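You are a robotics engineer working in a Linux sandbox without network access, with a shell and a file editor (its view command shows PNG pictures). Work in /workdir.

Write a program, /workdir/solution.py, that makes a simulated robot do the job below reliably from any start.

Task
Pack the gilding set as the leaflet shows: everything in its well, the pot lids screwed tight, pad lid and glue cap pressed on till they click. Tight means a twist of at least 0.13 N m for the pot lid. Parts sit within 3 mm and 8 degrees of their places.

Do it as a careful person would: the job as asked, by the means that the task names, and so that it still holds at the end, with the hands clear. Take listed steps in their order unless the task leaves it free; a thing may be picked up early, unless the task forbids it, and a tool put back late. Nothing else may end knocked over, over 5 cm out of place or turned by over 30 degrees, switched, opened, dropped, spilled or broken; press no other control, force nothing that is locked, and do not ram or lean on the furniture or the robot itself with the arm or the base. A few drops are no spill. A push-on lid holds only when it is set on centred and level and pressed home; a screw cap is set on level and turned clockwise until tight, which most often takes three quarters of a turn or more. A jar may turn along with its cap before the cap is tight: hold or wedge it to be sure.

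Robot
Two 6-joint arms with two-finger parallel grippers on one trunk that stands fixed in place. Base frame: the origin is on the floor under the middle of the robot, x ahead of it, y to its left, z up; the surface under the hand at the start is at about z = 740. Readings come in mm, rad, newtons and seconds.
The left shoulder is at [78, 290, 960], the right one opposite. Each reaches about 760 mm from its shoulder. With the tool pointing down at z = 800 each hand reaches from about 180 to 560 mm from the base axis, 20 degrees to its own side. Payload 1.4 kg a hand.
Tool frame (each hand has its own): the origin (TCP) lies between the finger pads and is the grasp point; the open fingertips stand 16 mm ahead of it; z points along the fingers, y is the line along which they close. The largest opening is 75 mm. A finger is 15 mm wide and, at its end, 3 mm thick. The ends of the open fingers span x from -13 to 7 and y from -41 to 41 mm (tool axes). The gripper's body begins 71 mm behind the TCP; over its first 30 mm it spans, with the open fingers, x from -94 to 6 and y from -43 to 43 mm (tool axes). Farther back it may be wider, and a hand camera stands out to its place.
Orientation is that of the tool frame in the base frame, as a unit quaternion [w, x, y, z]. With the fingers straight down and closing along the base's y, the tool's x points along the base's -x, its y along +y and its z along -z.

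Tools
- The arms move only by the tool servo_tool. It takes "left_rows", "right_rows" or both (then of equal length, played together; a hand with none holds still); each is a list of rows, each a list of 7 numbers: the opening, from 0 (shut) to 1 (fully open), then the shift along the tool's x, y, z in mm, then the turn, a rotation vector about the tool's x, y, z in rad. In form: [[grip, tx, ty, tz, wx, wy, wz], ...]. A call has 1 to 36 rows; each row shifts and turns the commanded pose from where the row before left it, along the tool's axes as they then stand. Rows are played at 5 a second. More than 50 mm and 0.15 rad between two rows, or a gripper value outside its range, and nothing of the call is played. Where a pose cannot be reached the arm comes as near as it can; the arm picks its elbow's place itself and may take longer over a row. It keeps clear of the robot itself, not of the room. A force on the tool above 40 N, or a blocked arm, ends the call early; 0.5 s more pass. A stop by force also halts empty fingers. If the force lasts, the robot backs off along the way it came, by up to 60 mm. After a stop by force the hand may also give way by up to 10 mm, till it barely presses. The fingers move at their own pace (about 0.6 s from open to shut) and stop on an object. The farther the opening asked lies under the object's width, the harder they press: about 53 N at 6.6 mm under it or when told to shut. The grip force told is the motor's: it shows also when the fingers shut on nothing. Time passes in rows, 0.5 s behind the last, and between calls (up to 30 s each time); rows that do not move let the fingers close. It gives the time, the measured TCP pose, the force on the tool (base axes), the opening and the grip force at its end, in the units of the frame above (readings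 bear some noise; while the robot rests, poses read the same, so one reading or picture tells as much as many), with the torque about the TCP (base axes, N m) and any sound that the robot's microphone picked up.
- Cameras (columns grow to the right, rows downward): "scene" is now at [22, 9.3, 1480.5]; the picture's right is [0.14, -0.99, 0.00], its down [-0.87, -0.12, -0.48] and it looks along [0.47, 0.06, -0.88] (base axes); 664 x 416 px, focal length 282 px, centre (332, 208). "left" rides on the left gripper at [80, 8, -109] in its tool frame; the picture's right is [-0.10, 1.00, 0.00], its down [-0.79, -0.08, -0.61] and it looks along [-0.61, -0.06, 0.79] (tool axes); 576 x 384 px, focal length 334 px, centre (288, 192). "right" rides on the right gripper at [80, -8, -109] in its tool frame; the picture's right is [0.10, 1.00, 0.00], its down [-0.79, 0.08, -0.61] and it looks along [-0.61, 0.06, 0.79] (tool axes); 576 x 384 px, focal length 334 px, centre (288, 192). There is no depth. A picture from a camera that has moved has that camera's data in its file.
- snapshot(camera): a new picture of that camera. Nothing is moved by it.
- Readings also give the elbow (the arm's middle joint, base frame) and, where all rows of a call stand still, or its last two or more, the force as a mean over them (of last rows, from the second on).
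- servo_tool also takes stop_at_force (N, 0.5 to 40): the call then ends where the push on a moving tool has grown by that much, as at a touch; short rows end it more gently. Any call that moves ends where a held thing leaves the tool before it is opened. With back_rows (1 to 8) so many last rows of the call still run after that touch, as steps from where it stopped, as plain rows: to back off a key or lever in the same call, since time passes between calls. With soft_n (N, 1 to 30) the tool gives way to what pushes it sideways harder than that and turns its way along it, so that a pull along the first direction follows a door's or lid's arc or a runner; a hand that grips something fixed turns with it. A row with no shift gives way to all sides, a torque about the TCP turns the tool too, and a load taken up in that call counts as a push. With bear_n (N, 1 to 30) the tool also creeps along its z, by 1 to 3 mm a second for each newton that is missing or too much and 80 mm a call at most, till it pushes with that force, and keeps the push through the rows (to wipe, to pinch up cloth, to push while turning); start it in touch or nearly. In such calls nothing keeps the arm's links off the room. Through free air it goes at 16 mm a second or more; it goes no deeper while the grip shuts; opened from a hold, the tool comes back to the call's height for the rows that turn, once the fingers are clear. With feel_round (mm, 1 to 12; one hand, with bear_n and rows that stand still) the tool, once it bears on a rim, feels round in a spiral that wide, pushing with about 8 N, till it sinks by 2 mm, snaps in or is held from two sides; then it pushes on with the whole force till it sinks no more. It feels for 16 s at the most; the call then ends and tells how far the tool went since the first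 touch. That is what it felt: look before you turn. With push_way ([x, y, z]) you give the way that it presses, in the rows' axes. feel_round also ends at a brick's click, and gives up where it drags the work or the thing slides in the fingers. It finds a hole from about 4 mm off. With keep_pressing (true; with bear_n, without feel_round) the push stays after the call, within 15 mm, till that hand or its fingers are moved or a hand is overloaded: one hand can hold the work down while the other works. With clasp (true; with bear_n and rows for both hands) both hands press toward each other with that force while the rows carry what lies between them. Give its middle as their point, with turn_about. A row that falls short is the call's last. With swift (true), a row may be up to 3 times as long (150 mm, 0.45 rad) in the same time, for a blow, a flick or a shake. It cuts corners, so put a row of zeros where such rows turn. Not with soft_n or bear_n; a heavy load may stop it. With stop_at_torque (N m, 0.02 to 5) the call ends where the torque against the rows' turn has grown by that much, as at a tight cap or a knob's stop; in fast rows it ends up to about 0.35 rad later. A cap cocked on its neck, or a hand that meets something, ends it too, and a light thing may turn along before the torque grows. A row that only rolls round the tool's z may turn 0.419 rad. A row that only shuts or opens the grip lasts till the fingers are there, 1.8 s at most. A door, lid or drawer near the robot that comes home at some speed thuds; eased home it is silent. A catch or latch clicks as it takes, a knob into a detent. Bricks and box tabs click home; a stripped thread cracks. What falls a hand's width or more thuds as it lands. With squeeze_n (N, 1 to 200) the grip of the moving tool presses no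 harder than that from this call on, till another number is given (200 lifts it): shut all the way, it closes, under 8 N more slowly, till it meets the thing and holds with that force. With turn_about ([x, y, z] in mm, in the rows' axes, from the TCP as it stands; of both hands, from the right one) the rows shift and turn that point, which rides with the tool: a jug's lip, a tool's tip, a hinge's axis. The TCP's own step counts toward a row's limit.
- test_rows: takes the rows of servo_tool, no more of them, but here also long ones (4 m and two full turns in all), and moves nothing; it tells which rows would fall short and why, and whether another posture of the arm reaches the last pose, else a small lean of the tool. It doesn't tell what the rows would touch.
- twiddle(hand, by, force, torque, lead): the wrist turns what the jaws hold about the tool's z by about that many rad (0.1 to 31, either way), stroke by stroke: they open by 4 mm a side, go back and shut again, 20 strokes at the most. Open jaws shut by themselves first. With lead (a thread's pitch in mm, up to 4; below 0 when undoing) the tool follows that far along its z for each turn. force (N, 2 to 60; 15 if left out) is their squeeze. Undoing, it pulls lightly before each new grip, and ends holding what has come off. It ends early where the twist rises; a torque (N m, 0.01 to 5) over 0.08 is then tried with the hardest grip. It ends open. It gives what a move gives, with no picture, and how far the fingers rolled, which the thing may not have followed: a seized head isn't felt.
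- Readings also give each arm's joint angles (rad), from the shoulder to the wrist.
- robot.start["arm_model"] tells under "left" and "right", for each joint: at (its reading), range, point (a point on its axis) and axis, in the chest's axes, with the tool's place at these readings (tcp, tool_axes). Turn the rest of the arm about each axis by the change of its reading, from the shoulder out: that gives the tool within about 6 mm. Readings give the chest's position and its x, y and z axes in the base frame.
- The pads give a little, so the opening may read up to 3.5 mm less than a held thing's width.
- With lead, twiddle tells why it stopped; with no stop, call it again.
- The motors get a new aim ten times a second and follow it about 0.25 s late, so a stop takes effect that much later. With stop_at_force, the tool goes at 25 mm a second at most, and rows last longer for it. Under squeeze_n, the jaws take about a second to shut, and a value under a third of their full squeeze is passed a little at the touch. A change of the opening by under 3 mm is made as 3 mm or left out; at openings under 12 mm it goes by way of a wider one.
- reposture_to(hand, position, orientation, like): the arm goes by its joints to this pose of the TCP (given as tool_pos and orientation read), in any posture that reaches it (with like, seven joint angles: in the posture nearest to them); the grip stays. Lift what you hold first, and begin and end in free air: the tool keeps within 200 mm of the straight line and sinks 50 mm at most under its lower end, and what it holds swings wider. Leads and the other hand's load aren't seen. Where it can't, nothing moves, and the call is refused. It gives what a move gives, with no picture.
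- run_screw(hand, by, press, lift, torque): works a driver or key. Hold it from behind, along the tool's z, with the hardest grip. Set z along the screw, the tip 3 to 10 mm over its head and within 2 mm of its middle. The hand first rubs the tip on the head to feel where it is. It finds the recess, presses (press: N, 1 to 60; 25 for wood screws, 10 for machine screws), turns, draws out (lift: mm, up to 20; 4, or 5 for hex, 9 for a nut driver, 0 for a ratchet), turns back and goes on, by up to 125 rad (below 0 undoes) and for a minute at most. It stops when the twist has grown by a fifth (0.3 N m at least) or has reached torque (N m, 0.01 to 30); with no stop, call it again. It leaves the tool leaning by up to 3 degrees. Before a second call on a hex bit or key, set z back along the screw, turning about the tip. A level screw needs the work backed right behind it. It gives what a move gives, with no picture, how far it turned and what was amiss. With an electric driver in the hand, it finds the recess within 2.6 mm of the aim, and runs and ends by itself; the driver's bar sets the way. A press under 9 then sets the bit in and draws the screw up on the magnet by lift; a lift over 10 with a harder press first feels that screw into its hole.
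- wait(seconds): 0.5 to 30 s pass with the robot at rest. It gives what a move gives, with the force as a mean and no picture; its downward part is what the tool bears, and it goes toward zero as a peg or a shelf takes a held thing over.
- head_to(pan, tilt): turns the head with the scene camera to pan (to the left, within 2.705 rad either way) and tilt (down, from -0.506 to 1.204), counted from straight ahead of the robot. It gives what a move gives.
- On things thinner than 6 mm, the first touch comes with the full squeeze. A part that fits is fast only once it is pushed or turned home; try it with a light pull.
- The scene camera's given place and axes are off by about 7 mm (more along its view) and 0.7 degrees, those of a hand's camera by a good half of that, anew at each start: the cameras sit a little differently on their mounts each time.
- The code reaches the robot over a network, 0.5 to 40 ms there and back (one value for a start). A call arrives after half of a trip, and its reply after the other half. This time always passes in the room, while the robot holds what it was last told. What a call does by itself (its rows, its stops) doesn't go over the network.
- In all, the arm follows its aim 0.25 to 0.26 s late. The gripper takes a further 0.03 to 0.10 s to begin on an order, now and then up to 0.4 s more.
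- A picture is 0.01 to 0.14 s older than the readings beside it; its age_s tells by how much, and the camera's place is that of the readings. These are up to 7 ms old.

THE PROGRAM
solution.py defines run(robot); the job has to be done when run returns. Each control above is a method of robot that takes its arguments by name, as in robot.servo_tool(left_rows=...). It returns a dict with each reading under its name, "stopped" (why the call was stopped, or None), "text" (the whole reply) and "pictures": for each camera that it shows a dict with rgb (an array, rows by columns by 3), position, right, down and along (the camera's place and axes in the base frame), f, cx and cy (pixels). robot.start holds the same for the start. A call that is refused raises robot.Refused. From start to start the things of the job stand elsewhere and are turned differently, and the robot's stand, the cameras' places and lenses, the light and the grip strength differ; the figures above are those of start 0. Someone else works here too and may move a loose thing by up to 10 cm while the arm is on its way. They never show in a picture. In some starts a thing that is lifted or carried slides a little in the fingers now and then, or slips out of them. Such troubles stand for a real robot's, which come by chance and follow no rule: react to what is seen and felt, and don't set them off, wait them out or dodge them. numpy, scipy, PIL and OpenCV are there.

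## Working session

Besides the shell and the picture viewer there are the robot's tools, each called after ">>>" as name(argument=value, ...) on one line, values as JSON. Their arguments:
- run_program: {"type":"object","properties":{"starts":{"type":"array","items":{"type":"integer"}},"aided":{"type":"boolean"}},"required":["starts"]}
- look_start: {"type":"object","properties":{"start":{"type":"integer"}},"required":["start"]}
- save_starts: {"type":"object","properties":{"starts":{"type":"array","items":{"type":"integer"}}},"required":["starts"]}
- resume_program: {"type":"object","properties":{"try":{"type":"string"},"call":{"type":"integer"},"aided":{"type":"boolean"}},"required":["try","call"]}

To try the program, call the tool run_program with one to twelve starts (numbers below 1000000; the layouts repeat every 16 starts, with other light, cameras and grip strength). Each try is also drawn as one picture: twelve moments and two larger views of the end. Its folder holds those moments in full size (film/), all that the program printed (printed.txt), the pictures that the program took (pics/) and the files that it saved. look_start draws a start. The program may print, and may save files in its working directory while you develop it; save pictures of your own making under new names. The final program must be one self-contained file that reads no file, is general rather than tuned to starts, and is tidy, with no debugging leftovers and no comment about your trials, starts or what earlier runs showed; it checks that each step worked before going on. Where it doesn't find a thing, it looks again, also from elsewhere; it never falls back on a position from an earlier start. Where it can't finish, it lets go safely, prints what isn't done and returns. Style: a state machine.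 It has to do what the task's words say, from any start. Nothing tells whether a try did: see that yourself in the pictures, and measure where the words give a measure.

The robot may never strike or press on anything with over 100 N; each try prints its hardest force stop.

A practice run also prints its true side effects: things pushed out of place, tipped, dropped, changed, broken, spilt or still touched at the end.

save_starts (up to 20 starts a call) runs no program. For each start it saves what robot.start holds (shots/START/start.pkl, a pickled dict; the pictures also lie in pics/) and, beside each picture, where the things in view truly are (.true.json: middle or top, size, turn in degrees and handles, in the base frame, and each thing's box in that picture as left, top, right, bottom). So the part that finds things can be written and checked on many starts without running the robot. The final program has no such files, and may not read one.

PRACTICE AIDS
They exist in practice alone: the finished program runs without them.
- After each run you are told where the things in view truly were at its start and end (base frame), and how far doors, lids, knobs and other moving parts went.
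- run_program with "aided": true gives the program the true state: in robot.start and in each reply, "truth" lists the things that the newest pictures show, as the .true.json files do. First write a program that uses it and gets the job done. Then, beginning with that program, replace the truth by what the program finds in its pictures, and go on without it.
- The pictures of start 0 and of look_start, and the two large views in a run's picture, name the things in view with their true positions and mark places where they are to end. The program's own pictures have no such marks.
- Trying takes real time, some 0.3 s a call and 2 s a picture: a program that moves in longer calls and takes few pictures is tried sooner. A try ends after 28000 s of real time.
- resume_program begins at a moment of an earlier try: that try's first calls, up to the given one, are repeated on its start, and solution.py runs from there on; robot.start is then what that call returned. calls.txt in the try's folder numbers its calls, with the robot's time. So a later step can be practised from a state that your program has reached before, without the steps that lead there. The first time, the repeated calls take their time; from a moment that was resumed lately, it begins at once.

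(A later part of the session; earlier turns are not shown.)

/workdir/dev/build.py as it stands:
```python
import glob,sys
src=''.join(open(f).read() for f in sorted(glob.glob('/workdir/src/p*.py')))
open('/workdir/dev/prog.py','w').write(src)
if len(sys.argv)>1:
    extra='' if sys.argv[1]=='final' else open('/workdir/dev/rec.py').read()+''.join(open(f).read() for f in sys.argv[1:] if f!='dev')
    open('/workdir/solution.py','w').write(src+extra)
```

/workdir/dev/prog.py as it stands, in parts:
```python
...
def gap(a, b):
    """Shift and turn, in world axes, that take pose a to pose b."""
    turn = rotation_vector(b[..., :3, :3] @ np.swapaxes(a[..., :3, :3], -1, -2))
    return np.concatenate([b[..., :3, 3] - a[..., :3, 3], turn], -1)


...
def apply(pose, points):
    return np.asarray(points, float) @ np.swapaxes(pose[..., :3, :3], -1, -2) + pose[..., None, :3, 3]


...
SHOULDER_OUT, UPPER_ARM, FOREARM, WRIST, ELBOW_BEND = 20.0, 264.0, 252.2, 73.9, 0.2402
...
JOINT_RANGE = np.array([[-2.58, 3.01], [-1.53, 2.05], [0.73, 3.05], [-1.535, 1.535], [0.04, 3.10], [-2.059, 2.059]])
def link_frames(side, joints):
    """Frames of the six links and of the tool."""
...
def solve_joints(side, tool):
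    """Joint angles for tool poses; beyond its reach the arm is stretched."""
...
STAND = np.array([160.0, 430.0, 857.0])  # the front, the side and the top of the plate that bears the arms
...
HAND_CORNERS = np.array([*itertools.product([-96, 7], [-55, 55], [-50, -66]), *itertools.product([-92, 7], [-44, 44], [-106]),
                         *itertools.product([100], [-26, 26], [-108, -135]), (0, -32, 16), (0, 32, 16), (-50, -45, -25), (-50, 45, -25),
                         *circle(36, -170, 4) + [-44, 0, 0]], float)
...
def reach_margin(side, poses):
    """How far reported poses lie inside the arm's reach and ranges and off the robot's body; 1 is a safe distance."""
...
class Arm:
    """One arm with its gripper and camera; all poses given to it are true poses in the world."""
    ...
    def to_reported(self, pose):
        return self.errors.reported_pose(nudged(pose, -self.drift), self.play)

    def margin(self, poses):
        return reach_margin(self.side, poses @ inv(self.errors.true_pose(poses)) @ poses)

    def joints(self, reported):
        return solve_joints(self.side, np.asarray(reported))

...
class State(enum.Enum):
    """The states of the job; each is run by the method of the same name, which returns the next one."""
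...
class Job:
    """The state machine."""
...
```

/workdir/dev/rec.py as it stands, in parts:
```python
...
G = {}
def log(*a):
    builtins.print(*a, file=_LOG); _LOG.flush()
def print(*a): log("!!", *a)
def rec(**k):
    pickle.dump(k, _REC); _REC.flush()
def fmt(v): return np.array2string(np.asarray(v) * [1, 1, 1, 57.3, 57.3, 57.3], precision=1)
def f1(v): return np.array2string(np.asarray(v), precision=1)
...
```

```bash
cd /workdir/dev; cat rec.py
```

```text
# ---- development recorder
import pickle, time, io, os, sys, builtins
np.set_printoptions(precision=2, suppress=True, linewidth=200)
_LOG = open("log.txt", "w"); _REC = open("rec.pkl", "wb"); _T0 = time.time()
NAMES={'pot lid':'lid','set sponge':'sponge','felt glue pad':'pad','glue pad lid':'pad lid','new star stamp':'star','new heart stamp':'heart','stubby dusting brush':'brush','tacky glue dropper':'dropper','dropper cap':'cap',**{f'{c} flake pot':f'{c} pot' for c in('magenta','gold','blue','green')}}
G = {}
def log(*a):
    builtins.print(*a, file=_LOG); _LOG.flush()
def print(*a): log("!!", *a)
def rec(**k):
    pickle.dump(k, _REC); _REC.flush()
def fmt(v): return np.array2string(np.asarray(v) * [1, 1, 1, 57.3, 57.3, 57.3], precision=1)
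def f1(v): return np.array2string(np.asarray(v), precision=1)
class Spy:
    def __init__(s, robot): s._r = robot; s.start = robot.start; s.n = 0; s.t = 0; s.truth = robot.start.get("truth"); s.last = robot.start; s.Refused = robot.Refused; s.k = 0; s.name = os.path.basename(os.getcwd())
    def __getattr__(s, name):
        f = getattr(s._r, name)
        def call(**k):
            s.n += 1
            r = f(**k); s.t = r.get("time_s", s.t)
            if name != "snapshot":
                s.last = r
                extra = [l for l in r["text"].split("\n") if not l.startswith(("time_s", "left_", "right_", "chest", "head pan", "left joints allow", "right joints allow", "truth"))]
                if extra or r.get("stopped"): log(f"  [{s.n} {s.t}] {name}", {a: b for a, b in k.items() if "rows" not in a}, "STOP:", r.get("stopped"), "|", " / ".join(extra)[:400])
            else:
                s.truth = r.get("truth"); p = r["pictures"][k["camera"]]
                os.makedirs("p", exist_ok=True); cv2.imwrite(f"p/{s.n}.png", p["rgb"][..., ::-1])
                rec(kind="pic", n=s.n, cam=k["camera"], meta={a: b for a, b in p.items() if a != "rgb"}, truth=r.get("truth"))
            return r
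        return call
def truth_of(part):
    job = G["job"]; tray = job.bench.room.tray
    c = [t for t in job.robot.truth or [] if NAMES.get(t["name"]) == part.kind.name]
    if not c: return ""
    W = tray @ inv(upright(*np.round((tray[:2, 3] - [32, 0]) / 50) * 50 + [32, 0], 768, -np.pi / 2))
    t = min(c, key=lambda t: norm(place_of(W, t["centre"]) - part.middle))
    return f"est-true {f1(part.middle - place_of(W, t['centre']))} tilt {57.3*lean(part.pose):.0f}/{t['tilt']} yaw {57.3*(heading(part.pose)-heading(W)):.0f}/{t['yaw']:.0f}"
def spy(cls, name):
    def deco(after):
        old = getattr(cls, name)
        def new(self, *a, **k):
            r = old(self, *a, **k); after(self, r, *a, **k); return r
        setattr(cls, name, new)
    return deco
def N(): return G["job"].robot.n
@spy(Arm, "look")
def _(self, v):
    v.n = N(); rec(kind="view", n=v.n, hand=self.hand, pose=v.pose, mount=self.mount, opening=self.opening, balance=self.balance, reported=self.reported, play=self.play.copy())
@spy(Bench, "look")
def _(self, v, arm, *a, **k): rec(kind="placed", n=v.n, pose=v.pose, placed=v.placed); G["look"] = f"v{v.n}{'' if v.placed else ' unplaced'} drift {fmt(arm.drift)}"
def fit_note(tag, part, extra):
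    log(f"   {tag} {part.kind.name} {G.get('look')} {extra} {truth_of(part)}"); rec(kind="fit", tag=tag, n=int(G["look"].split()[0][1:]), name=part.kind.name, pose=part.pose, width=part.kind.width)
@spy(Bench, "find_again")
def _(self, s, view, part): fit_note("again", s or part, s and f"r{s.rating:.2f} moved {norm(s.middle - part.middle):.0f}")
@spy(Bench, "triangulate")
def _(self, r, part, view): fit_note("tri", part, " ".join(f"[r{s.rating:.2f} {f1(s.middle - part.middle)} {57.3*lean(s.pose):.0f}]" for s in G["ff"][-3:]))
@spy(Bench, "keep_in_sight")
def _(self, ok, arm, part, reach): fit_note("keep", part, f"{ok} r{G['ff'][-1].rating:.2f}")
@spy(Bench, "follow_part")
def _(self, s, *a): G["ff"] = G.get("ff", [])[-3:] + [s]
@spy(Bench, "sits_at")
def _(self, ok, view, part, goal): fit_note("sits", part, f"{ok} " + " ".join(f"[r{s.rating:.2f} e{s.evidence:.1f} {f1(s.middle - place_of(goal, s.kind.middle))} {57.3*lean(s.pose):.0f}]" for s in G["ff"]))
@spy(Bench, "adopt")
def _(self, r, s, *a): log("   adopted", [(p.kind.name, round(float(p.rating), 2)) for p in self.parts if p in s], "missing", [k.name for k in self.missing_kinds(self.parts)])
@spy(Bench, "find_room")
def _(self, r, *a): log("room", r, self.room and self.room.tray[:3, 3]); self.room and rec(kind="room", tray=self.room.tray, leaflet=self.room.leaflet, start_truth=self.robot.start.get("truth"))
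@spy(Planner, "plan")
def _(self, t, goal): log("   plan", t and f"{t.arm.hand} final {t.final} w {t.width:.0f}/{t.opening:.0f} pitch {57.3*np.arctan2(np.hypot(*t.grasp[:2,2]), -t.grasp[2,2]) * np.sign(-t.grasp[2,0]):.0f} z {t.grasp[2,3]:.0f} to {f1(t.target[:3,3])} margins {t.arm.margin(squared_up(self.part) @ t.grasp):.1f} {t.arm.margin(t.target @ t.grasp):.1f}")
_watch = Hold.watch
def _w(self, *a, **k):
    h = self.held @ shift(*self.kind.middle); f = _watch(self, *a, **k)
    fit_note("watch", Part(self.kind, self.part.pose), f"s{f.share:.2f} n{f.count:.0f} moved {fmt(gap(h, self.held @ shift(*self.kind.middle)))}"); return f
Hold.watch = _w
@spy(Hold, "__init__")
def _(self, r, bench, arm, part, width): log("   gripped", arm.opening, "off plan", fmt(gap(inv(G["job"].transfer.grasp) @ inv(squared_up(part)) @ part.pose, self.held)))
def forces(arm):
    r = arm.robot.last; return f"F {f1(r[arm.hand + '_ft_force'])} T {np.array(r[arm.hand + '_wrist_torque'])} w {arm.opening}"
@spy(Hold, "push")
def _(self, r, stages, point=(0, 0, 0), *a, **k): log(f"     push [{N()}] {f1(stages[-1][1])} err {fmt(gap(G['job'].transfer.target @ shift(*point), self.pose @ shift(*point)))} {forces(self.arm)}")
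@spy(Arm, "push")
def _(self, r, stages, *a, **k):
    if G.get("state") == "screw" and self.grip == 0: log(f"     turn [{N()}] {len(stages)} err {fmt(gap(stages[-1][0], self.pose))} {forces(self)}")
class _P(pickle.Pickler):
    def persistent_id(s, o):
        if isinstance(o, Spy): return "robot"
        if isinstance(o, Kind): return ("kind", o.name, o.width, o.size[0])
        if isinstance(o, type) and globals().get(o.__name__) is o and o.__module__ == __name__: return ("class", o.__name__)
class _U(pickle.Unpickler):
    def persistent_load(s, i):
        if i == "robot": return s.robot
        return globals()[i[1]] if i[0] == "class" else KINDS[i[1]] if i[1] != "sponge" or i[2:] in ((17,), (17, 51)) else sponge_kind(i[3] if len(i) > 3 else 51, i[2])
def _state(name):
    old = getattr(Job, name)
    def new(self):
        G["job"] = self; G["state"] = name
        if name == "choose" and (self.robot.t > 3000 or sum(s.failures for s in self.steps) > 7): log("!! GIVING UP"); return State.FINISH
        log(f"{name.upper()} [{N()}] t{self.robot.t:.0f} real{time.time() - _T0:.0f}", self.step or "")
        os.makedirs("ck", exist_ok=True)
        with open(f"ck/{N()}_{name}.pkl", "wb") as f: _P(f).dump(self)
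        try: return old(self)
        except Exception as e:
            if not isinstance(e, Mishap): import traceback; log('!! TRACE', traceback.format_exc())
            raise
    setattr(Job, name, new)
for _s in State:
    if _s is not State.DONE: _state(_s.name.lower())
def restore(robot, run, n, name):
    robot = Spy(robot); robot.n = n
    u = _U(open(f"/workdir/runs/{run}/ck/{n}_{name}.pkl", "rb")); u.robot = robot; job = G["job"] = u.load()
    job.bench.room and rec(kind="room", tray=job.bench.room.tray, leaflet=job.bench.room.leaflet)
    return job
def run(robot):
    Job(Spy(robot)).run()
```

```bash
cd /workdir/dev; cat > x_212.py <<'E'

_travel = Arm.travel
def _tr(self, target, *a, **k):
    try: return _travel(self, target, *a, **k)
    except Mishap as e:
        want = self.to_reported(target)
        log("   TRAVEL FAILED", e, self.hand, "target", f1(want[:3, 3]), self.joints(want), "margin", self.margin(target), reach_margin(self.side, want), "at", f1(self.reported[:3, 3]), self.joints(self.reported), self.robot.last[self.hand + "_joint angles"], "errors", fmt(gap(self.reported, self.pose)))
        rec(kind="failed", want=want, target=target, at=self.reported, hand=self.hand)
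        G["n"] = G.get("n", 0) + 1
        if G["n"] > 3: G["job"].mishaps = 100
        raise
Arm.travel = _tr
_choose = Job.choose
def _ch(self):
    if self.steps[3].done: return State.FINISH
    return _choose(self)
Job.choose = _ch
E
./py build.py /workdir/dev/x_212.py; grep -h -B1 -A1 "robot's body\|did not arrive" /workdir/runs/03[3-5]*/log.txt | cut -c1-330 | head -30
```

```text
INSPECT [187] t363 real431 green pot into its well
  [188 366.7] servo_tool {} STOP: stopped in row 14 (left hand): the arm was blocked (arm near the robot's body); the commanded pose is now the measured one | stops so far: 1 / stopped in row 14 (left hand): the arm was blocked (arm near the robot's body); the commanded pose is now the measured one
!! INSPECT: stopped in row 14 (left hand): the arm was blocked (arm near the robot's body); the commanded pose is now the measured one
RECOVER [188] t367 real434 green pot into its well
--
INSPECT [192] t371 real437 green pot into its well
  [193 373.1] servo_tool {} STOP: None | left hand out of reach, approached as far as the arm can: row 6 (row 6: the arm would meet the robot's body; short by 21.0 mm and 0.0 rad) / stops so far: 1
  [194 373.9] reposture_to {'hand': 'left', 'position': [200.0, 184.3, 881.4000000000001], 'orientation': [-0.03298919780628801, 0.6887744632888637, 0.7017702078792197, -0.17894140628259309], 'like': [0.5780477221599304, -0.04160627861528354, 0.0, 2.2820921942243797, 1.0424127990856873, 1.2320866390091445, -0.9982589730800965]} 
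```

>>> run_program(starts=[212])

```text
start 212: the program ran to its end; ended at 471 s after 241 calls; force stops 0; side effects: none; picture: runs/037_start212/film.png
truly, at the start (base frame, mm): magenta flake pot middle [244.0, 346.0, 766.0], turned -84.0 degrees; gold flake pot middle [357.0, 400.0, 766.0], turned -90.0 degrees; blue flake pot middle [419.0, 450.0, 766.0], turned 32.0 degrees; green flake pot middle [212.0, 166.0, 758.0], turned 164.0 degrees; set sponge middle [523.0, -94.0, 763.0], turned -73.0 degrees; set sponge middle [297.0, -165.0, 763.0], turned -90.0 degrees; felt glue pad middle [308.0, 137.0, 760.0], turned 164.0 degrees; new star stamp middle [312.0, -255.0, 772.0], turned -21.0 degrees; new heart stamp middle [431.0, -213.0, 772.0], turned -17.0 degrees; tacky glue dropper middle [584.0, -216.0, 770.0], turned 162.0 degrees; stubby dusting brush middle [443.0, -316.0, 771.0], turned 112.0 degrees; pot lid middle [282.0, 400.0, 756.0], turned -90.0 degrees; pot lid middle [269.0, 259.0, 756.0], turned 101.0 degrees; pot lid middle [314.0, 485.0, 752.0], turned -39.0 degrees; glue pad lid middle [454.0, -161.0, 757.0], turned 77.0 degrees; dropper cap middle [532.0, -145.0, 759.0], turned -71.0 degrees
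truly, at the end (base frame, mm): gold flake pot middle [472.0, 135.0, 771.0], turned 90.0 degrees; blue flake pot middle [472.0, 67.0, 771.0], turned 0.0 degrees; set sponge middle [523.0, -94.0, 763.0], turned -73.0 degrees; set sponge middle [297.0, -165.0, 763.0], turned -90.0 degrees; felt glue pad middle [308.0, 137.0, 760.0], turned 164.0 degrees; new star stamp middle [312.0, -255.0, 772.0], turned -21.0 degrees; new heart stamp middle [431.0, -213.0, 772.0], turned -17.0 degrees; tacky glue dropper middle [584.0, -216.0, 770.0], turned 162.0 degrees; stubby dusting brush middle [443.0, -316.0, 771.0], turned 112.0 degrees; pot lid middle [282.0, 400.0, 756.0], turned -90.0 degrees; pot lid middle [682.0, 405.0, 745.0], turned 159.0 degrees; pot lid middle [314.0, 485.0, 752.0], turned -39.0 degrees; glue pad lid middle [454.0, -161.0, 757.0], turned 77.0 degrees; dropper cap middle [530.0, -146.0, 759.0], turned -160.0 degrees; gilding set project board middle [397.0, 100.0, 748.0], turned -90.0 degrees; gilding set insert middle [432.0, 101.0, 759.0], turned -90.0 degrees
```

```bash
cd /workdir/runs/037_start212; grep -n "TRAVEL\|^!!\|STOP" log.txt | cut -c1-520; grep -v "^   \|^  \[" log.txt | head -40; grep -n "robot's body" /workdir/runs/0[23]*/log.txt | cut -c1-260 | awk -F: '{print $1}' | uniq -c
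```

```text
8:  [102 266.6] servo_tool {} STOP: None | left hand out of reach, approached as far as the arm can: row 12 (row 12: the arm would meet the robot's body; short by 20.0 mm and 0.0 rad)
9:  [104 268.9] servo_tool {} STOP: None | left hand out of reach, approached as far as the arm can: row 5 (row 5: the arm would meet the robot's body; short by 18.0 mm and 0.0 rad)
10:   TRAVEL FAILED the hand did not arrive left target [222.4 172.2 814.7] [ 0.57  0.21  2.33  0.75  1.24 -1.01] margin 3.056204371935142 3.009221775913131 at [201.1 186.1 866.4] [ 0.57 -0.01  2.32  0.98  1.24 -1.  ] [0.571, -0.014, 0.0, 2.321, 0.977, 1.236, -1.005] errors [-2.2  7.3 -1.2  1.6 -2.4 -2.2]
11:!! SURVEY: the hand did not arrive
13:  [107 274.3] servo_tool {} STOP: None | left hand out of reach, approached as far as the arm can: row 7 (row 7: joint 4 at its end (1 is at the shoulder); short by 7.0 mm and 0.0 rad)
101:  [227 452.1] servo_tool {} STOP: stopped in row 14 (left hand): the arm was blocked (arm near the robot's body); the commanded pose is now the measured one | stops so far: 1 / stopped in row 14 (left hand): the arm was blocked (arm near the robot's body); the commanded pose is now the measured one
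102:   TRAVEL FAILED stopped in row 14 (left hand): the arm was blocked (arm near the robot's body); the commanded pose is now the measured one left target [223.  172.9 814.7] [ 0.57  0.21  2.33  0.75  1.24 -1.01] margin 3.056204371935142 3.076572164183038 at [199.9 191.6 881. ] [ 0.56 -0.06  2.3   1.05  1.24 -1.02] [0.559, -0.058, 0.0, 2.297, 1.047, 1.246, -1.019] errors [-2.6  6.6 -1.2  1.6 -2.3 -2.5]
103:!! INSPECT: stopped in row 14 (left hand): the arm was blocked (arm near the robot's body); the commanded pose is now the measured one
105:  [228 453.6] servo_tool {} STOP: None | stops so far: 1
106:  [229 454.5] servo_tool {'squeeze_n': 200} STOP: None | stops so far: 1
107:  [230 455.9] servo_tool {} STOP: None | stops so far: 1
108:  [231 456.6] reposture_to {'hand': 'left', 'position': [202.30000000000013, 189.8999999999999, 923.8999999999999], 'orientation': [-0.03299980200178172, 0.6869958780370977, 0.7049957700380696, -0.17299896200934187], 'like': [0.5593455834002877, -0.10494995038660915, 0.0, 2.160315178228454, 1.2297353218378602, 1.245971948117823, -1.0091440154186118]} STOP: None | stops so far: 1
111:  [232 458.5] servo_tool {} STOP: None | left hand out of reach, approached as far as the arm can: row 6 (row 6: the arm would meet the robot's body; short by 21.0 mm and 0.0 rad) / stops so far: 1
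112:  [233 459.2] reposture_to {'hand': 'left', 'position': [202.3000000000001, 187.29999999999993, 882.0999999999999], 'orientation': [-0.03199074002095163, 0.6888006210761214, 0.7027965698352878, -0.1749493594895808], 'like': [0.5667140256166681, -0.04455605455977474, 0.0, 2.2804838351260868, 1.046610813240884, 1.2410384811586694, -1.0074577730004872]} STOP: None | stops so far: 1
113:  [234 460.8] servo_tool {} STOP: None | left hand out of reach, approached as far as the arm can: row 5 (row 5: the arm would meet the robot's body; short by 20.0 mm and 0.0 rad) / stops so far: 1
114:   TRAVEL FAILED the hand did not arrive left target [222.6 172.4 814.7] [ 0.57  0.21  2.33  0.75  1.24 -1.01] margin 3.056204371935142 3.027755667402821 at [201.  188.4 867.5] [ 0.57 -0.03  2.33  0.98  1.24 -1.01] [0.565, -0.026, 0.0, 2.327, 0.979, 1.241, -1.007] errors [-2.3  7.2 -1.1  1.6 -2.4 -2.3]
115:!! INSPECT: the hand did not arrive
117:  [235 463.3] servo_tool {} STOP: None | stops so far: 1
118:  [236 464.2] servo_tool {'squeeze_n': 200} STOP: None | stops so far: 1
119:  [237 466.0] servo_tool {} STOP: None | left hand out of reach, approached as far as the arm can: row 6 (row 6: joint 4 at its end (1 is at the shoulder); short by 4.0 mm and 0.0 rad) / stops so far: 1
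120:  [238 466.7] reposture_to {'hand': 'left', 'position': [188.36116330579753, 198.80497176809916, 992.9890166677277], 'orientation': [0.03706727596004531, 0.6953985997546874, 0.6999289098419321, -0.1585759303286799], 'like': [0.5558581972021457, -0.32849600858992056, 0.0, 2.0339570067327757, 1.4349999999999998, 1.2436399981784119, -1.0082578256106085]} STOP: None | stops so far: 1
123:  [239 469.0] servo_tool {} STOP: None | left hand out of reach, approached as far as the arm can: row 8 (row 8: the arm would meet the robot's body; short by 22.0 mm and 0.0 rad) / stops so far: 1
124:  [240 469.8] reposture_to {'hand': 'left', 'position': [201.5, 186.40000000000003, 881.4000000000001], 'orientation': [-0.031008342366295672, 0.6891854158186379, 0.7021889142303104, -0.1760473631118726], 'like': [0.5702172909780543, -0.04581353025752666, 0.0, 2.284498345159549, 1.0414596368039326, 1.2380502715783672, -1.0051905778935326]} STOP: None | stops so far: 1
125:  [241 471.3] servo_tool {} STOP: None | left hand out of reach, approached as far as the arm can: row 5 (row 5: the arm would meet the robot's body; short by 21.0 mm and 0.0 rad) / stops so far: 1
126:   TRAVEL FAILED the hand did not arrive left target [222.4 172.2 814.7] [ 0.57  0.21  2.33  0.75  1.24 -1.01] margin 3.056204371935142 3.0090916195847837 at [200.9 186.4 867.1] [ 0.57 -0.02  2.33  0.98  1.24 -1.  ] [0.571, -0.023, 0.0, 2.325, 0.976, 1.237, -1.004] errors [-2.2  7.3 -1.2  1.6 -2.4 -2.2]
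127:!! INSPECT: the hand did not arrive
128:!! Not done: green pot into its well
129:!! Not done: lid onto the magenta pot
130:!! Not done: lid onto the gold pot
131:!! Not done: lid onto the blue pot
132:!! Not done: lid onto the green pot
133:!! Not done: pad into its well
134:!! Not done: sponge into its well
135:!! Not done: sponge into its well
136:!! Not done: pad lid onto the pad
137:!! Not done: star into its well
138:!! Not done: heart into its well
139:!! Not done: brush into its well
140:!! Not done: dropper into its well
141:!! Not done: cap onto the dropper
FIND_ROOM [0] t0 real0 
room True [427.16 104.36 768.  ]
CALIBRATE [4] t9 real7 
SURVEY [64] t166 real127 
!! SURVEY: the hand did not arrive
RECOVER [104] t269 real222 
CHOOSE [108] t275 real227 
INSPECT [108] t275 real227 magenta pot into its well
PICK [112] t286 real237 magenta pot into its well
INSERT [121] t301 real251 magenta pot into its well
CHECK [137] t321 real286 magenta pot into its well
CHOOSE [138] t321 real286 magenta pot into its well
INSPECT [138] t321 real286 gold pot into its well
PICK [140] t324 real290 gold pot into its well
INSERT [153] t343 real308 gold pot into its well
CHECK [181] t389 real399 gold pot into its well
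CHOOSE [182] t389 real400 gold pot into its well
INSPECT [182] t389 real400 blue pot into its well
PICK [184] t393 real404 blue pot into its well
INSERT [194] t403 real416 blue pot into its well
CHECK [225] t449 real479 blue pot into its well
CHOOSE [226] t449 real480 blue pot into its well
INSPECT [226] t449 real480 green pot into its well
!! INSPECT: stopped in row 14 (left hand): the arm was blocked (arm near the robot's body); the commanded pose is now the measured one
RECOVER [227] t452 real481 green pot into its well
CHOOSE [231] t457 real484 green pot into its well
INSPECT [231] t457 real484 green pot into its well
!! INSPECT: the hand did not arrive
RECOVER [234] t461 real486 green pot into its well
CHOOSE [238] t467 real489 green pot into its well
INSPECT [238] t467 real489 green pot into its well
!! INSPECT: the hand did not arrive
!! Not done: green pot into its well
!! Not done: lid onto the magenta pot
!! Not done: lid onto the gold pot
!! Not done: lid onto the blue pot
!! Not done: lid onto the green pot
!! Not done: pad into its well
!! Not done: sponge into its well
!! Not done: sponge into its well
      6 /workdir/runs/026_start20/log.txt
      1 /workdir/runs/028_start52/log.txt
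      1 /workdir/runs/029_start66/log.txt
      3 /workdir/runs/034_start100/log.txt
      9 /workdir/runs/037_start212/log.txt
```

```bash
cd /workdir/dev; cat > t212.py <<'E'
from data import *
def comp(side,poses):
    joints = solve_joints(side, poses)
    inside = np.minimum(joints - JOINT_RANGE[:, 0], JOINT_RANGE[:, 1] - joints).min(-1)
    corners = apply(poses, HAND_CORNERS)
    stand = (abs(corners) - STAND).max(-1)
    mast = norm(corners[..., :2], axis=-1).min(-1)
    beside = apply(inv(link_frames(side, joints)[1]) @ poses, HAND_CORNERS)
    beside[..., 2] -= np.clip(beside[..., 2], 0, UPPER_ARM)
    up = norm(beside, axis=-1)
    return inside, stand.min(), HAND_CORNERS[stand.argmin()], corners[stand.argmin()], mast, up.min()
a=np.array([0.571, -0.014,  2.321, 0.977, 1.236, -1.005]); b=np.array([ 0.57 , 0.21 , 2.33,  0.75 , 1.24, -1.01])
for t in np.linspace(0,1,8):
    p=link_frames(1,a+(b-a)*t)[-1]
    print(p[:3,3],reach_margin(1,p),comp(1,p))
E
./py t212.py; ls; grep -n "robot's body" /workdir/runs/026_start20/log.txt /workdir/runs/028_start52/log.txt /workdir/runs/029_start66/log.txt | cut -c1-250
```

```text
[201.05 186.1  866.49] 0.4037990755556474 (np.float64(0.5579999999999998), np.float64(5.826593528889532), array([  0., -32.,  16.]), array([165.83, 183.22, 860.95]), np.float64(196.78814128037828), np.float64(123.36562124764029))
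[204.62 183.97 859.19] 0.9133004208010463 (np.float64(0.5904285714285713), np.float64(9.393102945607325), array([  0., -32.,  16.]), array([169.39, 181.12, 853.65]), np.float64(198.70585168272024), np.float64(128.62660946461497))
[207.99 181.98 851.76] 1.3933170544563447 (np.float64(0.6228571428571428), np.float64(12.753219381194413), array([  0., -32.,  16.]), array([172.75, 179.15, 846.23]), np.float64(200.5773959475184), np.float64(134.00207578815602))
[211.14 180.12 844.21] 1.843382032987368 (np.float64(0.6552857142857147), np.float64(15.903674230911577), array([  0., -32.,  16.]), array([175.9 , 177.32, 838.68]), np.float64(202.38788557162246), np.float64(139.27893152983046))
[214.08 178.4  836.54] 2.2630613926966783 (np.float64(0.687714285714287), np.float64(18.84142974887675), array([  0., -32.,  16.]), array([178.84, 175.63, 831.03]), np.float64(204.12368253962137), np.float64(143.7436731217134))
[216.81 176.82 828.77] 2.651954549566694 (np.float64(0.7201428571428568), np.float64(21.56368184696686), array([  0., -32.,  16.]), array([181.56, 174.07, 823.27]), np.float64(205.77236928205951), np.float64(148.3748650472907))
[219.31 175.38 820.91] 3.0096946623815564 (np.float64(0.7212857142857136), np.float64(24.067862636670895), array([  0., -32.,  16.]), array([184.07, 172.66, 815.41]), np.float64(207.32271413311852), np.float64(153.15151559993805))
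[221.6  174.08 812.96] 2.9156610448800717 (np.float64(0.7199999999999993), np.float64(23.409627314160502), array([  7., -55., -50.]), array([183.41, 191.65, 874.66]), np.float64(208.76463451140475), np.float64(158.05445737385872))
__pycache__
acc.py
b_all.py
b_all2.py
b_stamp.py
b_turn.py
b_turn2.py
ba.py
ba2.py
base.py
body.pkl
body2.pkl
build.py
c20.py
c21.py
c22.py
c23.py
c24.py
c25.py
c26.py
c27.py
c28.py
c29.py
c30.py
c31.py
c32.py
clicks.py
close.pkl
conv6.py
data.py
det.pkl
det.py
det2.py
detrep.py
dims.py
e1.py
e40.py
e41.py
e42.py
e43.py
e44.py
e45.py
e46.py
e47.py
ed.py
em.py
em2.py
em3.py
em4.py
evfit.py
fing.py
fing2.py
fits.py
fl.pkl
fm.pkl
fp.pkl
fv.py
fv2.py
gather.py
holdev.py
holdev2.py
holds.pkl
holds.py
keepev.py
lag.py
lag2.py
lay.pkl
lay.py
leaf.py
mont.py
obs.pkl
opt.py
ov.py
p3_dims_version.txt
plans.py
potev.py
potopt.py
prog.py
py
rec.py
rect.py
show.py
sitsev.py
stats.py
t1.py
t2.py
t203.py
t212.py
t3.py
t_100.py
t_arr.py
t_fb.py
t_s95.py
t_s95b.py
t_z.py
tr.pkl
tr.py
tr2.pkl
tr3.pkl
tr4.pkl
traycal.py
tw.py
wb.py
x_212.py
x_body.py
x_c1.py
x_d1.py
x_e1.py
x_e2.py
x_e3.py
x_e4.py
x_e5.py
x_e6.py
x_e7.py
x_e8.py
x_j1.py
x_p1.py
x_r.py
x_rp.py
x_s2.py
x_survey.py
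x_sv.py
xlib.py
/workdir/runs/026_start20/log.txt:7:  [95 215.9] servo_tool {} STOP: None | left hand out of reach, approached as far as the arm can: row 11 (row 11: the arm would meet the robot's body; short by 2.0 mm and 0.105 rad)
/workdir/runs/026_start20/log.txt:10:  [96 216.7] servo_tool {} STOP: None | left hand out of reach, approached as far as the arm can: row 1 (row 1: the arm would meet the robot's body; short by 7.0 mm and 0.087 rad)
/workdir/runs/026_start20/log.txt:90:  [197 387.4] servo_tool {} STOP: None | left hand out of reach, approached as far as the arm can: row 11 (row 11: the arm would meet the robot's body; short by 3.0 mm and 0.105 rad)
/workdir/runs/026_start20/log.txt:93:  [198 388.2] servo_tool {} STOP: None | left hand out of reach, approached as far as the arm can: row 1 (row 1: the arm would meet the robot's body; short by 6.0 mm and 0.07 rad)
/workdir/runs/026_start20/log.txt:98:  [206 407.2] servo_tool {} STOP: None | left hand out of reach, approached as far as the arm can: row 11 (row 11: the arm would meet the robot's body; short by 1.0 mm and 0.052 rad)
/workdir/runs/026_start20/log.txt:101:  [207 407.9] servo_tool {} STOP: None | left hand out of reach, approached as far as the arm can: row 1 (row 1: the arm would meet the robot's body; short by 7.0 mm and 0.07 rad)
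/workdir/runs/028_start52/log.txt:12:  [110 281.2] servo_tool {} STOP: None | left hand out of reach, approached as far as the arm can: row 18 (row 18: the arm would meet the robot's body; short by 13.0 mm and 0.0 rad)
/workdir/runs/029_start66/log.txt:497:  [993 1733.5] servo_tool {} STOP: None | left hand out of reach, approached as far as the arm can: row 1 (row 1: the arm would meet the robot's body; short by 3.0 mm and 0.017 rad)
```

>>> save_starts(starts=[300,301,302,303,304,305,306,307,308,309,310,311,312,313,314,315,316,317,318,319])

```text
shots/300: start.pkl, pics/000_scene.true.json, pics/000_right.true.json, pics/000_left.true.json
shots/301: start.pkl, pics/000_scene.true.json, pics/000_right.true.json, pics/000_left.true.json
shots/302: start.pkl, pics/000_scene.true.json, pics/000_right.true.json, pics/000_left.true.json
shots/303: start.pkl, pics/000_scene.true.json, pics/000_right.true.json, pics/000_left.true.json
shots/304: start.pkl, pics/000_scene.true.json, pics/000_right.true.json, pics/000_left.true.json
shots/305: start.pkl, pics/000_scene.true.json, pics/000_right.true.json, pics/000_left.true.json
shots/306: start.pkl, pics/000_scene.true.json, pics/000_right.true.json, pics/000_left.true.json
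shots/307: start.pkl, pics/000_scene.true.json, pics/000_right.true.json, pics/000_left.true.json
shots/308: start.pkl, pics/000_scene.true.json, pics/000_right.true.json, pics/000_left.true.json
shots/309: start.pkl, pics/000_scene.true.json, pics/000_right.true.json, pics/000_left.true.json
shots/310: start.pkl, pics/000_scene.true.json, pics/000_right.true.json, pics/000_left.true.json
shots/311: start.pkl, pics/000_scene.true.json, pics/000_right.true.json, pics/000_left.true.json
shots/312: start.pkl, pics/000_scene.true.json, pics/000_right.true.json, pics/000_left.true.json
shots/313: start.pkl, pics/000_scene.true.json, pics/000_right.true.json, pics/000_left.true.json
shots/314: start.pkl, pics/000_scene.true.json, pics/000_right.true.json, pics/000_left.true.json
shots/315: start.pkl, pics/000_scene.true.json, pics/000_right.true.json, pics/000_left.true.json
shots/316: start.pkl, pics/000_scene.true.json, pics/000_right.true.json, pics/000_left.true.json
shots/317: start.pkl, pics/000_scene.true.json, pics/000_right.true.json, pics/000_left.true.json
shots/318: start.pkl, pics/000_scene.true.json, pics/000_right.true.json, pics/000_left.true.json
shots/319: start.pkl, pics/000_scene.true.json, pics/000_right.true.json, pics/000_left.true.json
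```

>>> save_starts(starts=[320,321,322,323,324,325,326,327,328,329,330,331,332,333,334,335,336,337,338,339])

```text
shots/320: start.pkl, pics/000_scene.true.json, pics/000_right.true.json, pics/000_left.true.json
shots/321: start.pkl, pics/000_scene.true.json, pics/000_right.true.json, pics/000_left.true.json
shots/322: start.pkl, pics/000_scene.true.json, pics/000_right.true.json, pics/000_left.true.json
shots/323: start.pkl, pics/000_scene.true.json, pics/000_right.true.json, pics/000_left.true.json
shots/324: start.pkl, pics/000_scene.true.json, pics/000_right.true.json, pics/000_left.true.json
shots/325: start.pkl, pics/000_scene.true.json, pics/000_right.true.json, pics/000_left.true.json
shots/326: start.pkl, pics/000_scene.true.json, pics/000_right.true.json, pics/000_left.true.json
shots/327: start.pkl, pics/000_scene.true.json, pics/000_right.true.json, pics/000_left.true.json
shots/328: start.pkl, pics/000_scene.true.json, pics/000_right.true.json, pics/000_left.true.json
shots/329: start.pkl, pics/000_scene.true.json, pics/000_right.true.json, pics/000_left.true.json
shots/330: start.pkl, pics/000_scene.true.json, pics/000_right.true.json, pics/000_left.true.json
shots/331: start.pkl, pics/000_scene.true.json, pics/000_right.true.json, pics/000_left.true.json
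shots/332: start.pkl, pics/000_scene.true.json, pics/000_right.true.json, pics/000_left.true.json
shots/333: start.pkl, pics/000_scene.true.json, pics/000_right.true.json, pics/000_left.true.json
shots/334: start.pkl, pics/000_scene.true.json, pics/000_right.true.json, pics/000_left.true.json
shots/335: start.pkl, pics/000_scene.true.json, pics/000_right.true.json, pics/000_left.true.json
shots/336: start.pkl, pics/000_scene.true.json, pics/000_right.true.json, pics/000_left.true.json
shots/337: start.pkl, pics/000_scene.true.json, pics/000_right.true.json, pics/000_left.true.json
shots/338: start.pkl, pics/000_scene.true.json, pics/000_right.true.json, pics/000_left.true.json
shots/339: start.pkl, pics/000_scene.true.json, pics/000_right.true.json, pics/000_left.true.json
```

>>> save_starts(starts=[340,341,342,343,344,345,346,347,348,349,350,351,352,353,354,355,356,357,358,359])

```text
shots/340: start.pkl, pics/000_scene.true.json, pics/000_right.true.json, pics/000_left.true.json
shots/341: start.pkl, pics/000_scene.true.json, pics/000_right.true.json, pics/000_left.true.json
shots/342: start.pkl, pics/000_scene.true.json, pics/000_right.true.json, pics/000_left.true.json
shots/343: start.pkl, pics/000_scene.true.json, pics/000_right.true.json, pics/000_left.true.json
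shots/344: start.pkl, pics/000_scene.true.json, pics/000_right.true.json, pics/000_left.true.json
shots/345: start.pkl, pics/000_scene.true.json, pics/000_right.true.json, pics/000_left.true.json
shots/346: start.pkl, pics/000_scene.true.json, pics/000_right.true.json, pics/000_left.true.json
shots/347: start.pkl, pics/000_scene.true.json, pics/000_right.true.json, pics/000_left.true.json
shots/348: start.pkl, pics/000_scene.true.json, pics/000_right.true.json, pics/000_left.true.json
shots/349: start.pkl, pics/000_scene.true.json, pics/000_right.true.json, pics/000_left.true.json
shots/350: start.pkl, pics/000_scene.true.json, pics/000_right.true.json, pics/000_left.true.json
shots/351: start.pkl, pics/000_scene.true.json, pics/000_right.true.json, pics/000_left.true.json
shots/352: start.pkl, pics/000_scene.true.json, pics/000_right.true.json, pics/000_left.true.json
shots/353: start.pkl, pics/000_scene.true.json, pics/000_right.true.json, pics/000_left.true.json
shots/354: start.pkl, pics/000_scene.true.json, pics/000_right.true.json, pics/000_left.true.json
shots/355: start.pkl, pics/000_scene.true.json, pics/000_right.true.json, pics/000_left.true.json
shots/356: start.pkl, pics/000_scene.true.json, pics/000_right.true.json, pics/000_left.true.json
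shots/357: start.pkl, pics/000_scene.true.json, pics/000_right.true.json, pics/000_left.true.json
shots/358: start.pkl, pics/000_scene.true.json, pics/000_right.true.json, pics/000_left.true.json
shots/359: start.pkl, pics/000_scene.true.json, pics/000_right.true.json, pics/000_left.true.json
```

>>> save_starts(starts=[360,361,362,363,364,365,366,367,368,369,370,371,372,373,374,375,376,377,378,379])

```text
shots/360: start.pkl, pics/000_scene.true.json, pics/000_right.true.json, pics/000_left.true.json
shots/361: start.pkl, pics/000_scene.true.json, pics/000_right.true.json, pics/000_left.true.json
shots/362: start.pkl, pics/000_scene.true.json, pics/000_right.true.json, pics/000_left.true.json
shots/363: start.pkl, pics/000_scene.true.json, pics/000_right.true.json, pics/000_left.true.json
shots/364: start.pkl, pics/000_scene.true.json, pics/000_right.true.json, pics/000_left.true.json
shots/365: start.pkl, pics/000_scene.true.json, pics/000_right.true.json, pics/000_left.true.json
shots/366: start.pkl, pics/000_scene.true.json, pics/000_right.true.json, pics/000_left.true.json
shots/367: start.pkl, pics/000_scene.true.json, pics/000_right.true.json, pics/000_left.true.json
shots/368: start.pkl, pics/000_scene.true.json, pics/000_right.true.json, pics/000_left.true.json
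shots/369: start.pkl, pics/000_scene.true.json, pics/000_right.true.json, pics/000_left.true.json
shots/370: start.pkl, pics/000_scene.true.json, pics/000_right.true.json, pics/000_left.true.json
shots/371: start.pkl, pics/000_scene.true.json, pics/000_right.true.json, pics/000_left.true.json
shots/372: start.pkl, pics/000_scene.true.json, pics/000_right.true.json, pics/000_left.true.json
shots/373: start.pkl, pics/000_scene.true.json, pics/000_right.true.json, pics/000_left.true.json
shots/374: start.pkl, pics/000_scene.true.json, pics/000_right.true.json, pics/000_left.true.json
shots/375: start.pkl, pics/000_scene.true.json, pics/000_right.true.json, pics/000_left.true.json
shots/376: start.pkl, pics/000_scene.true.json, pics/000_right.true.json, pics/000_left.true.json
shots/377: start.pkl, pics/000_scene.true.json, pics/000_right.true.json, pics/000_left.true.json
shots/378: start.pkl, pics/000_scene.true.json, pics/000_right.true.json, pics/000_left.true.json
shots/379: start.pkl, pics/000_scene.true.json, pics/000_right.true.json, pics/000_left.true.json
```

>>> save_starts(starts=[380,381,382,383,384,385,386,387,388,389,390,391,392,393,394,395,396,397,398,399])

```text
shots/380: start.pkl, pics/000_scene.true.json, pics/000_right.true.json, pics/000_left.true.json
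shots/381: start.pkl, pics/000_scene.true.json, pics/000_right.true.json, pics/000_left.true.json
shots/382: start.pkl, pics/000_scene.true.json, pics/000_right.true.json, pics/000_left.true.json
shots/383: start.pkl, pics/000_scene.true.json, pics/000_right.true.json, pics/000_left.true.json
shots/384: start.pkl, pics/000_scene.true.json, pics/000_right.true.json, pics/000_left.true.json
shots/385: start.pkl, pics/000_scene.true.json, pics/000_right.true.json, pics/000_left.true.json
shots/386: start.pkl, pics/000_scene.true.json, pics/000_right.true.json, pics/000_left.true.json
shots/387: start.pkl, pics/000_scene.true.json, pics/000_right.true.json, pics/000_left.true.json
shots/388: start.pkl, pics/000_scene.true.json, pics/000_right.true.json, pics/000_left.true.json
shots/389: start.pkl, pics/000_scene.true.json, pics/000_right.true.json, pics/000_left.true.json
shots/390: start.pkl, pics/000_scene.true.json, pics/000_right.true.json, pics/000_left.true.json
shots/391: start.pkl, pics/000_scene.true.json, pics/000_right.true.json, pics/000_left.true.json
shots/392: start.pkl, pics/000_scene.true.json, pics/000_right.true.json, pics/000_left.true.json
shots/393: start.pkl, pics/000_scene.true.json, pics/000_right.true.json, pics/000_left.true.json
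shots/394: start.pkl, pics/000_scene.true.json, pics/000_right.true.json, pics/000_left.true.json
shots/395: start.pkl, pics/000_scene.true.json, pics/000_right.true.json, pics/000_left.true.json
shots/396: start.pkl, pics/000_scene.true.json, pics/000_right.true.json, pics/000_left.true.json
shots/397: start.pkl, pics/000_scene.true.json, pics/000_right.true.json, pics/000_left.true.json
shots/398: start.pkl, pics/000_scene.true.json, pics/000_right.true.json, pics/000_left.true.json
shots/399: start.pkl, pics/000_scene.true.json, pics/000_right.true.json, pics/000_left.true.json
```

```bash
cd /workdir/dev; cat > b_cast.py <<'E'
import glob,json,os,numpy as np,cv2,pickle
np.set_printoptions(precision=2,suppress=True,linewidth=200)
rows={}
for d in sorted(glob.glob('/workdir/shots/*'))+sorted(glob.glob('/workdir/runs/*')):
    s=int(os.path.basename(d).split('start')[-1]) if os.path.basename(d).split('start')[-1].isdigit() else None
    if s is None or s in rows or not os.path.exists(d+'/pics/000_scene.png'): continue
    r=[]
    for cam in('scene','left','right'):
        p=d+f'/pics/000_{cam}.png'
        if not os.path.exists(p): r+= [np.nan]*4; continue
        im=cv2.GaussianBlur(cv2.imread(p)[...,::-1].astype(np.float32),(0,0),0.7)+6
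        L=np.log(im); sc=(L[...,0]+L[...,2])/2-L[...,1]
        viv=((im[...,0]+im[...,2])/2-im[...,1])*(sc>0.28)
        if (viv>0).sum()<800: r+=[np.nan]*4; continue
        m=viv>0.6*np.percentile(viv[viv>0],80)
        t=np.median(im[m],0); r+=[np.log(t[0]/t[1]),np.log(t[2]/t[1]),t.mean(),m.sum()]
    rows[s]=r
S=np.array(list(rows)); A=np.array(list(rows.values())); print(len(S))
for k,cam in enumerate(('scene','left','right')):
    a=A[:,4*k:4*k+4]; ok=np.isfinite(a[:,0]); a=a[ok]; s=S[ok]
    print(cam,ok.sum())
    for nm,v in (('b-r',a[:,1]-a[:,0]),('mean',(a[:,1]+a[:,0])/2),('bright',a[:,2])):
        o=np.argsort(v); print('  ',nm,np.percentile(v,[0,2,10,50,90,98,100]),'low',s[o[:5]],'high',s[o[-5:]])
E
./py b_cast.py
```

```text
192
scene 192
   b-r [-0.02  0.05  0.13  0.19  0.27  0.34  0.39] low [203 343   0  85 351] high [ 67  61   7 336  78]
   mean [0.41 0.43 0.44 0.46 0.47 0.48 0.49] low [322  19 338  12   5] high [386 369 314  85  14]
   bright [107.21 108.96 113.44 130.95 152.79 163.44 173.81] low [ 97 315  79  84 209] high [212  19 316  90 322]
left 192
   b-r [0.   0.09 0.12 0.2  0.28 0.32 0.35] low [ 74 399 390 338 342] high [365   7  95  86 111]
   mean [0.42 0.44 0.45 0.47 0.49 0.49 0.5 ] low [322 201  55  58 338] high [314  59 318 394 359]
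   bright [ 89.99 106.42 114.94 131.76 153.61 167.94 175.28] low [318 320  96 396 354] high [  2 332 333  12 201]
right 192
   b-r [-0.14  0.09  0.13  0.19  0.28  0.32  0.34] low [391 338 102 390  63] high [360 371 386 355 303]
   mean [0.38 0.4  0.42 0.46 0.48 0.49 0.51] low [342 102 340 338 388] high [ 94  67   8 307 391]
   bright [ 69.41  92.1  111.16 132.32 153.36 167.64 198.97] low [  8 342 388 100  82] high [ 58 337  55  87  21]
```

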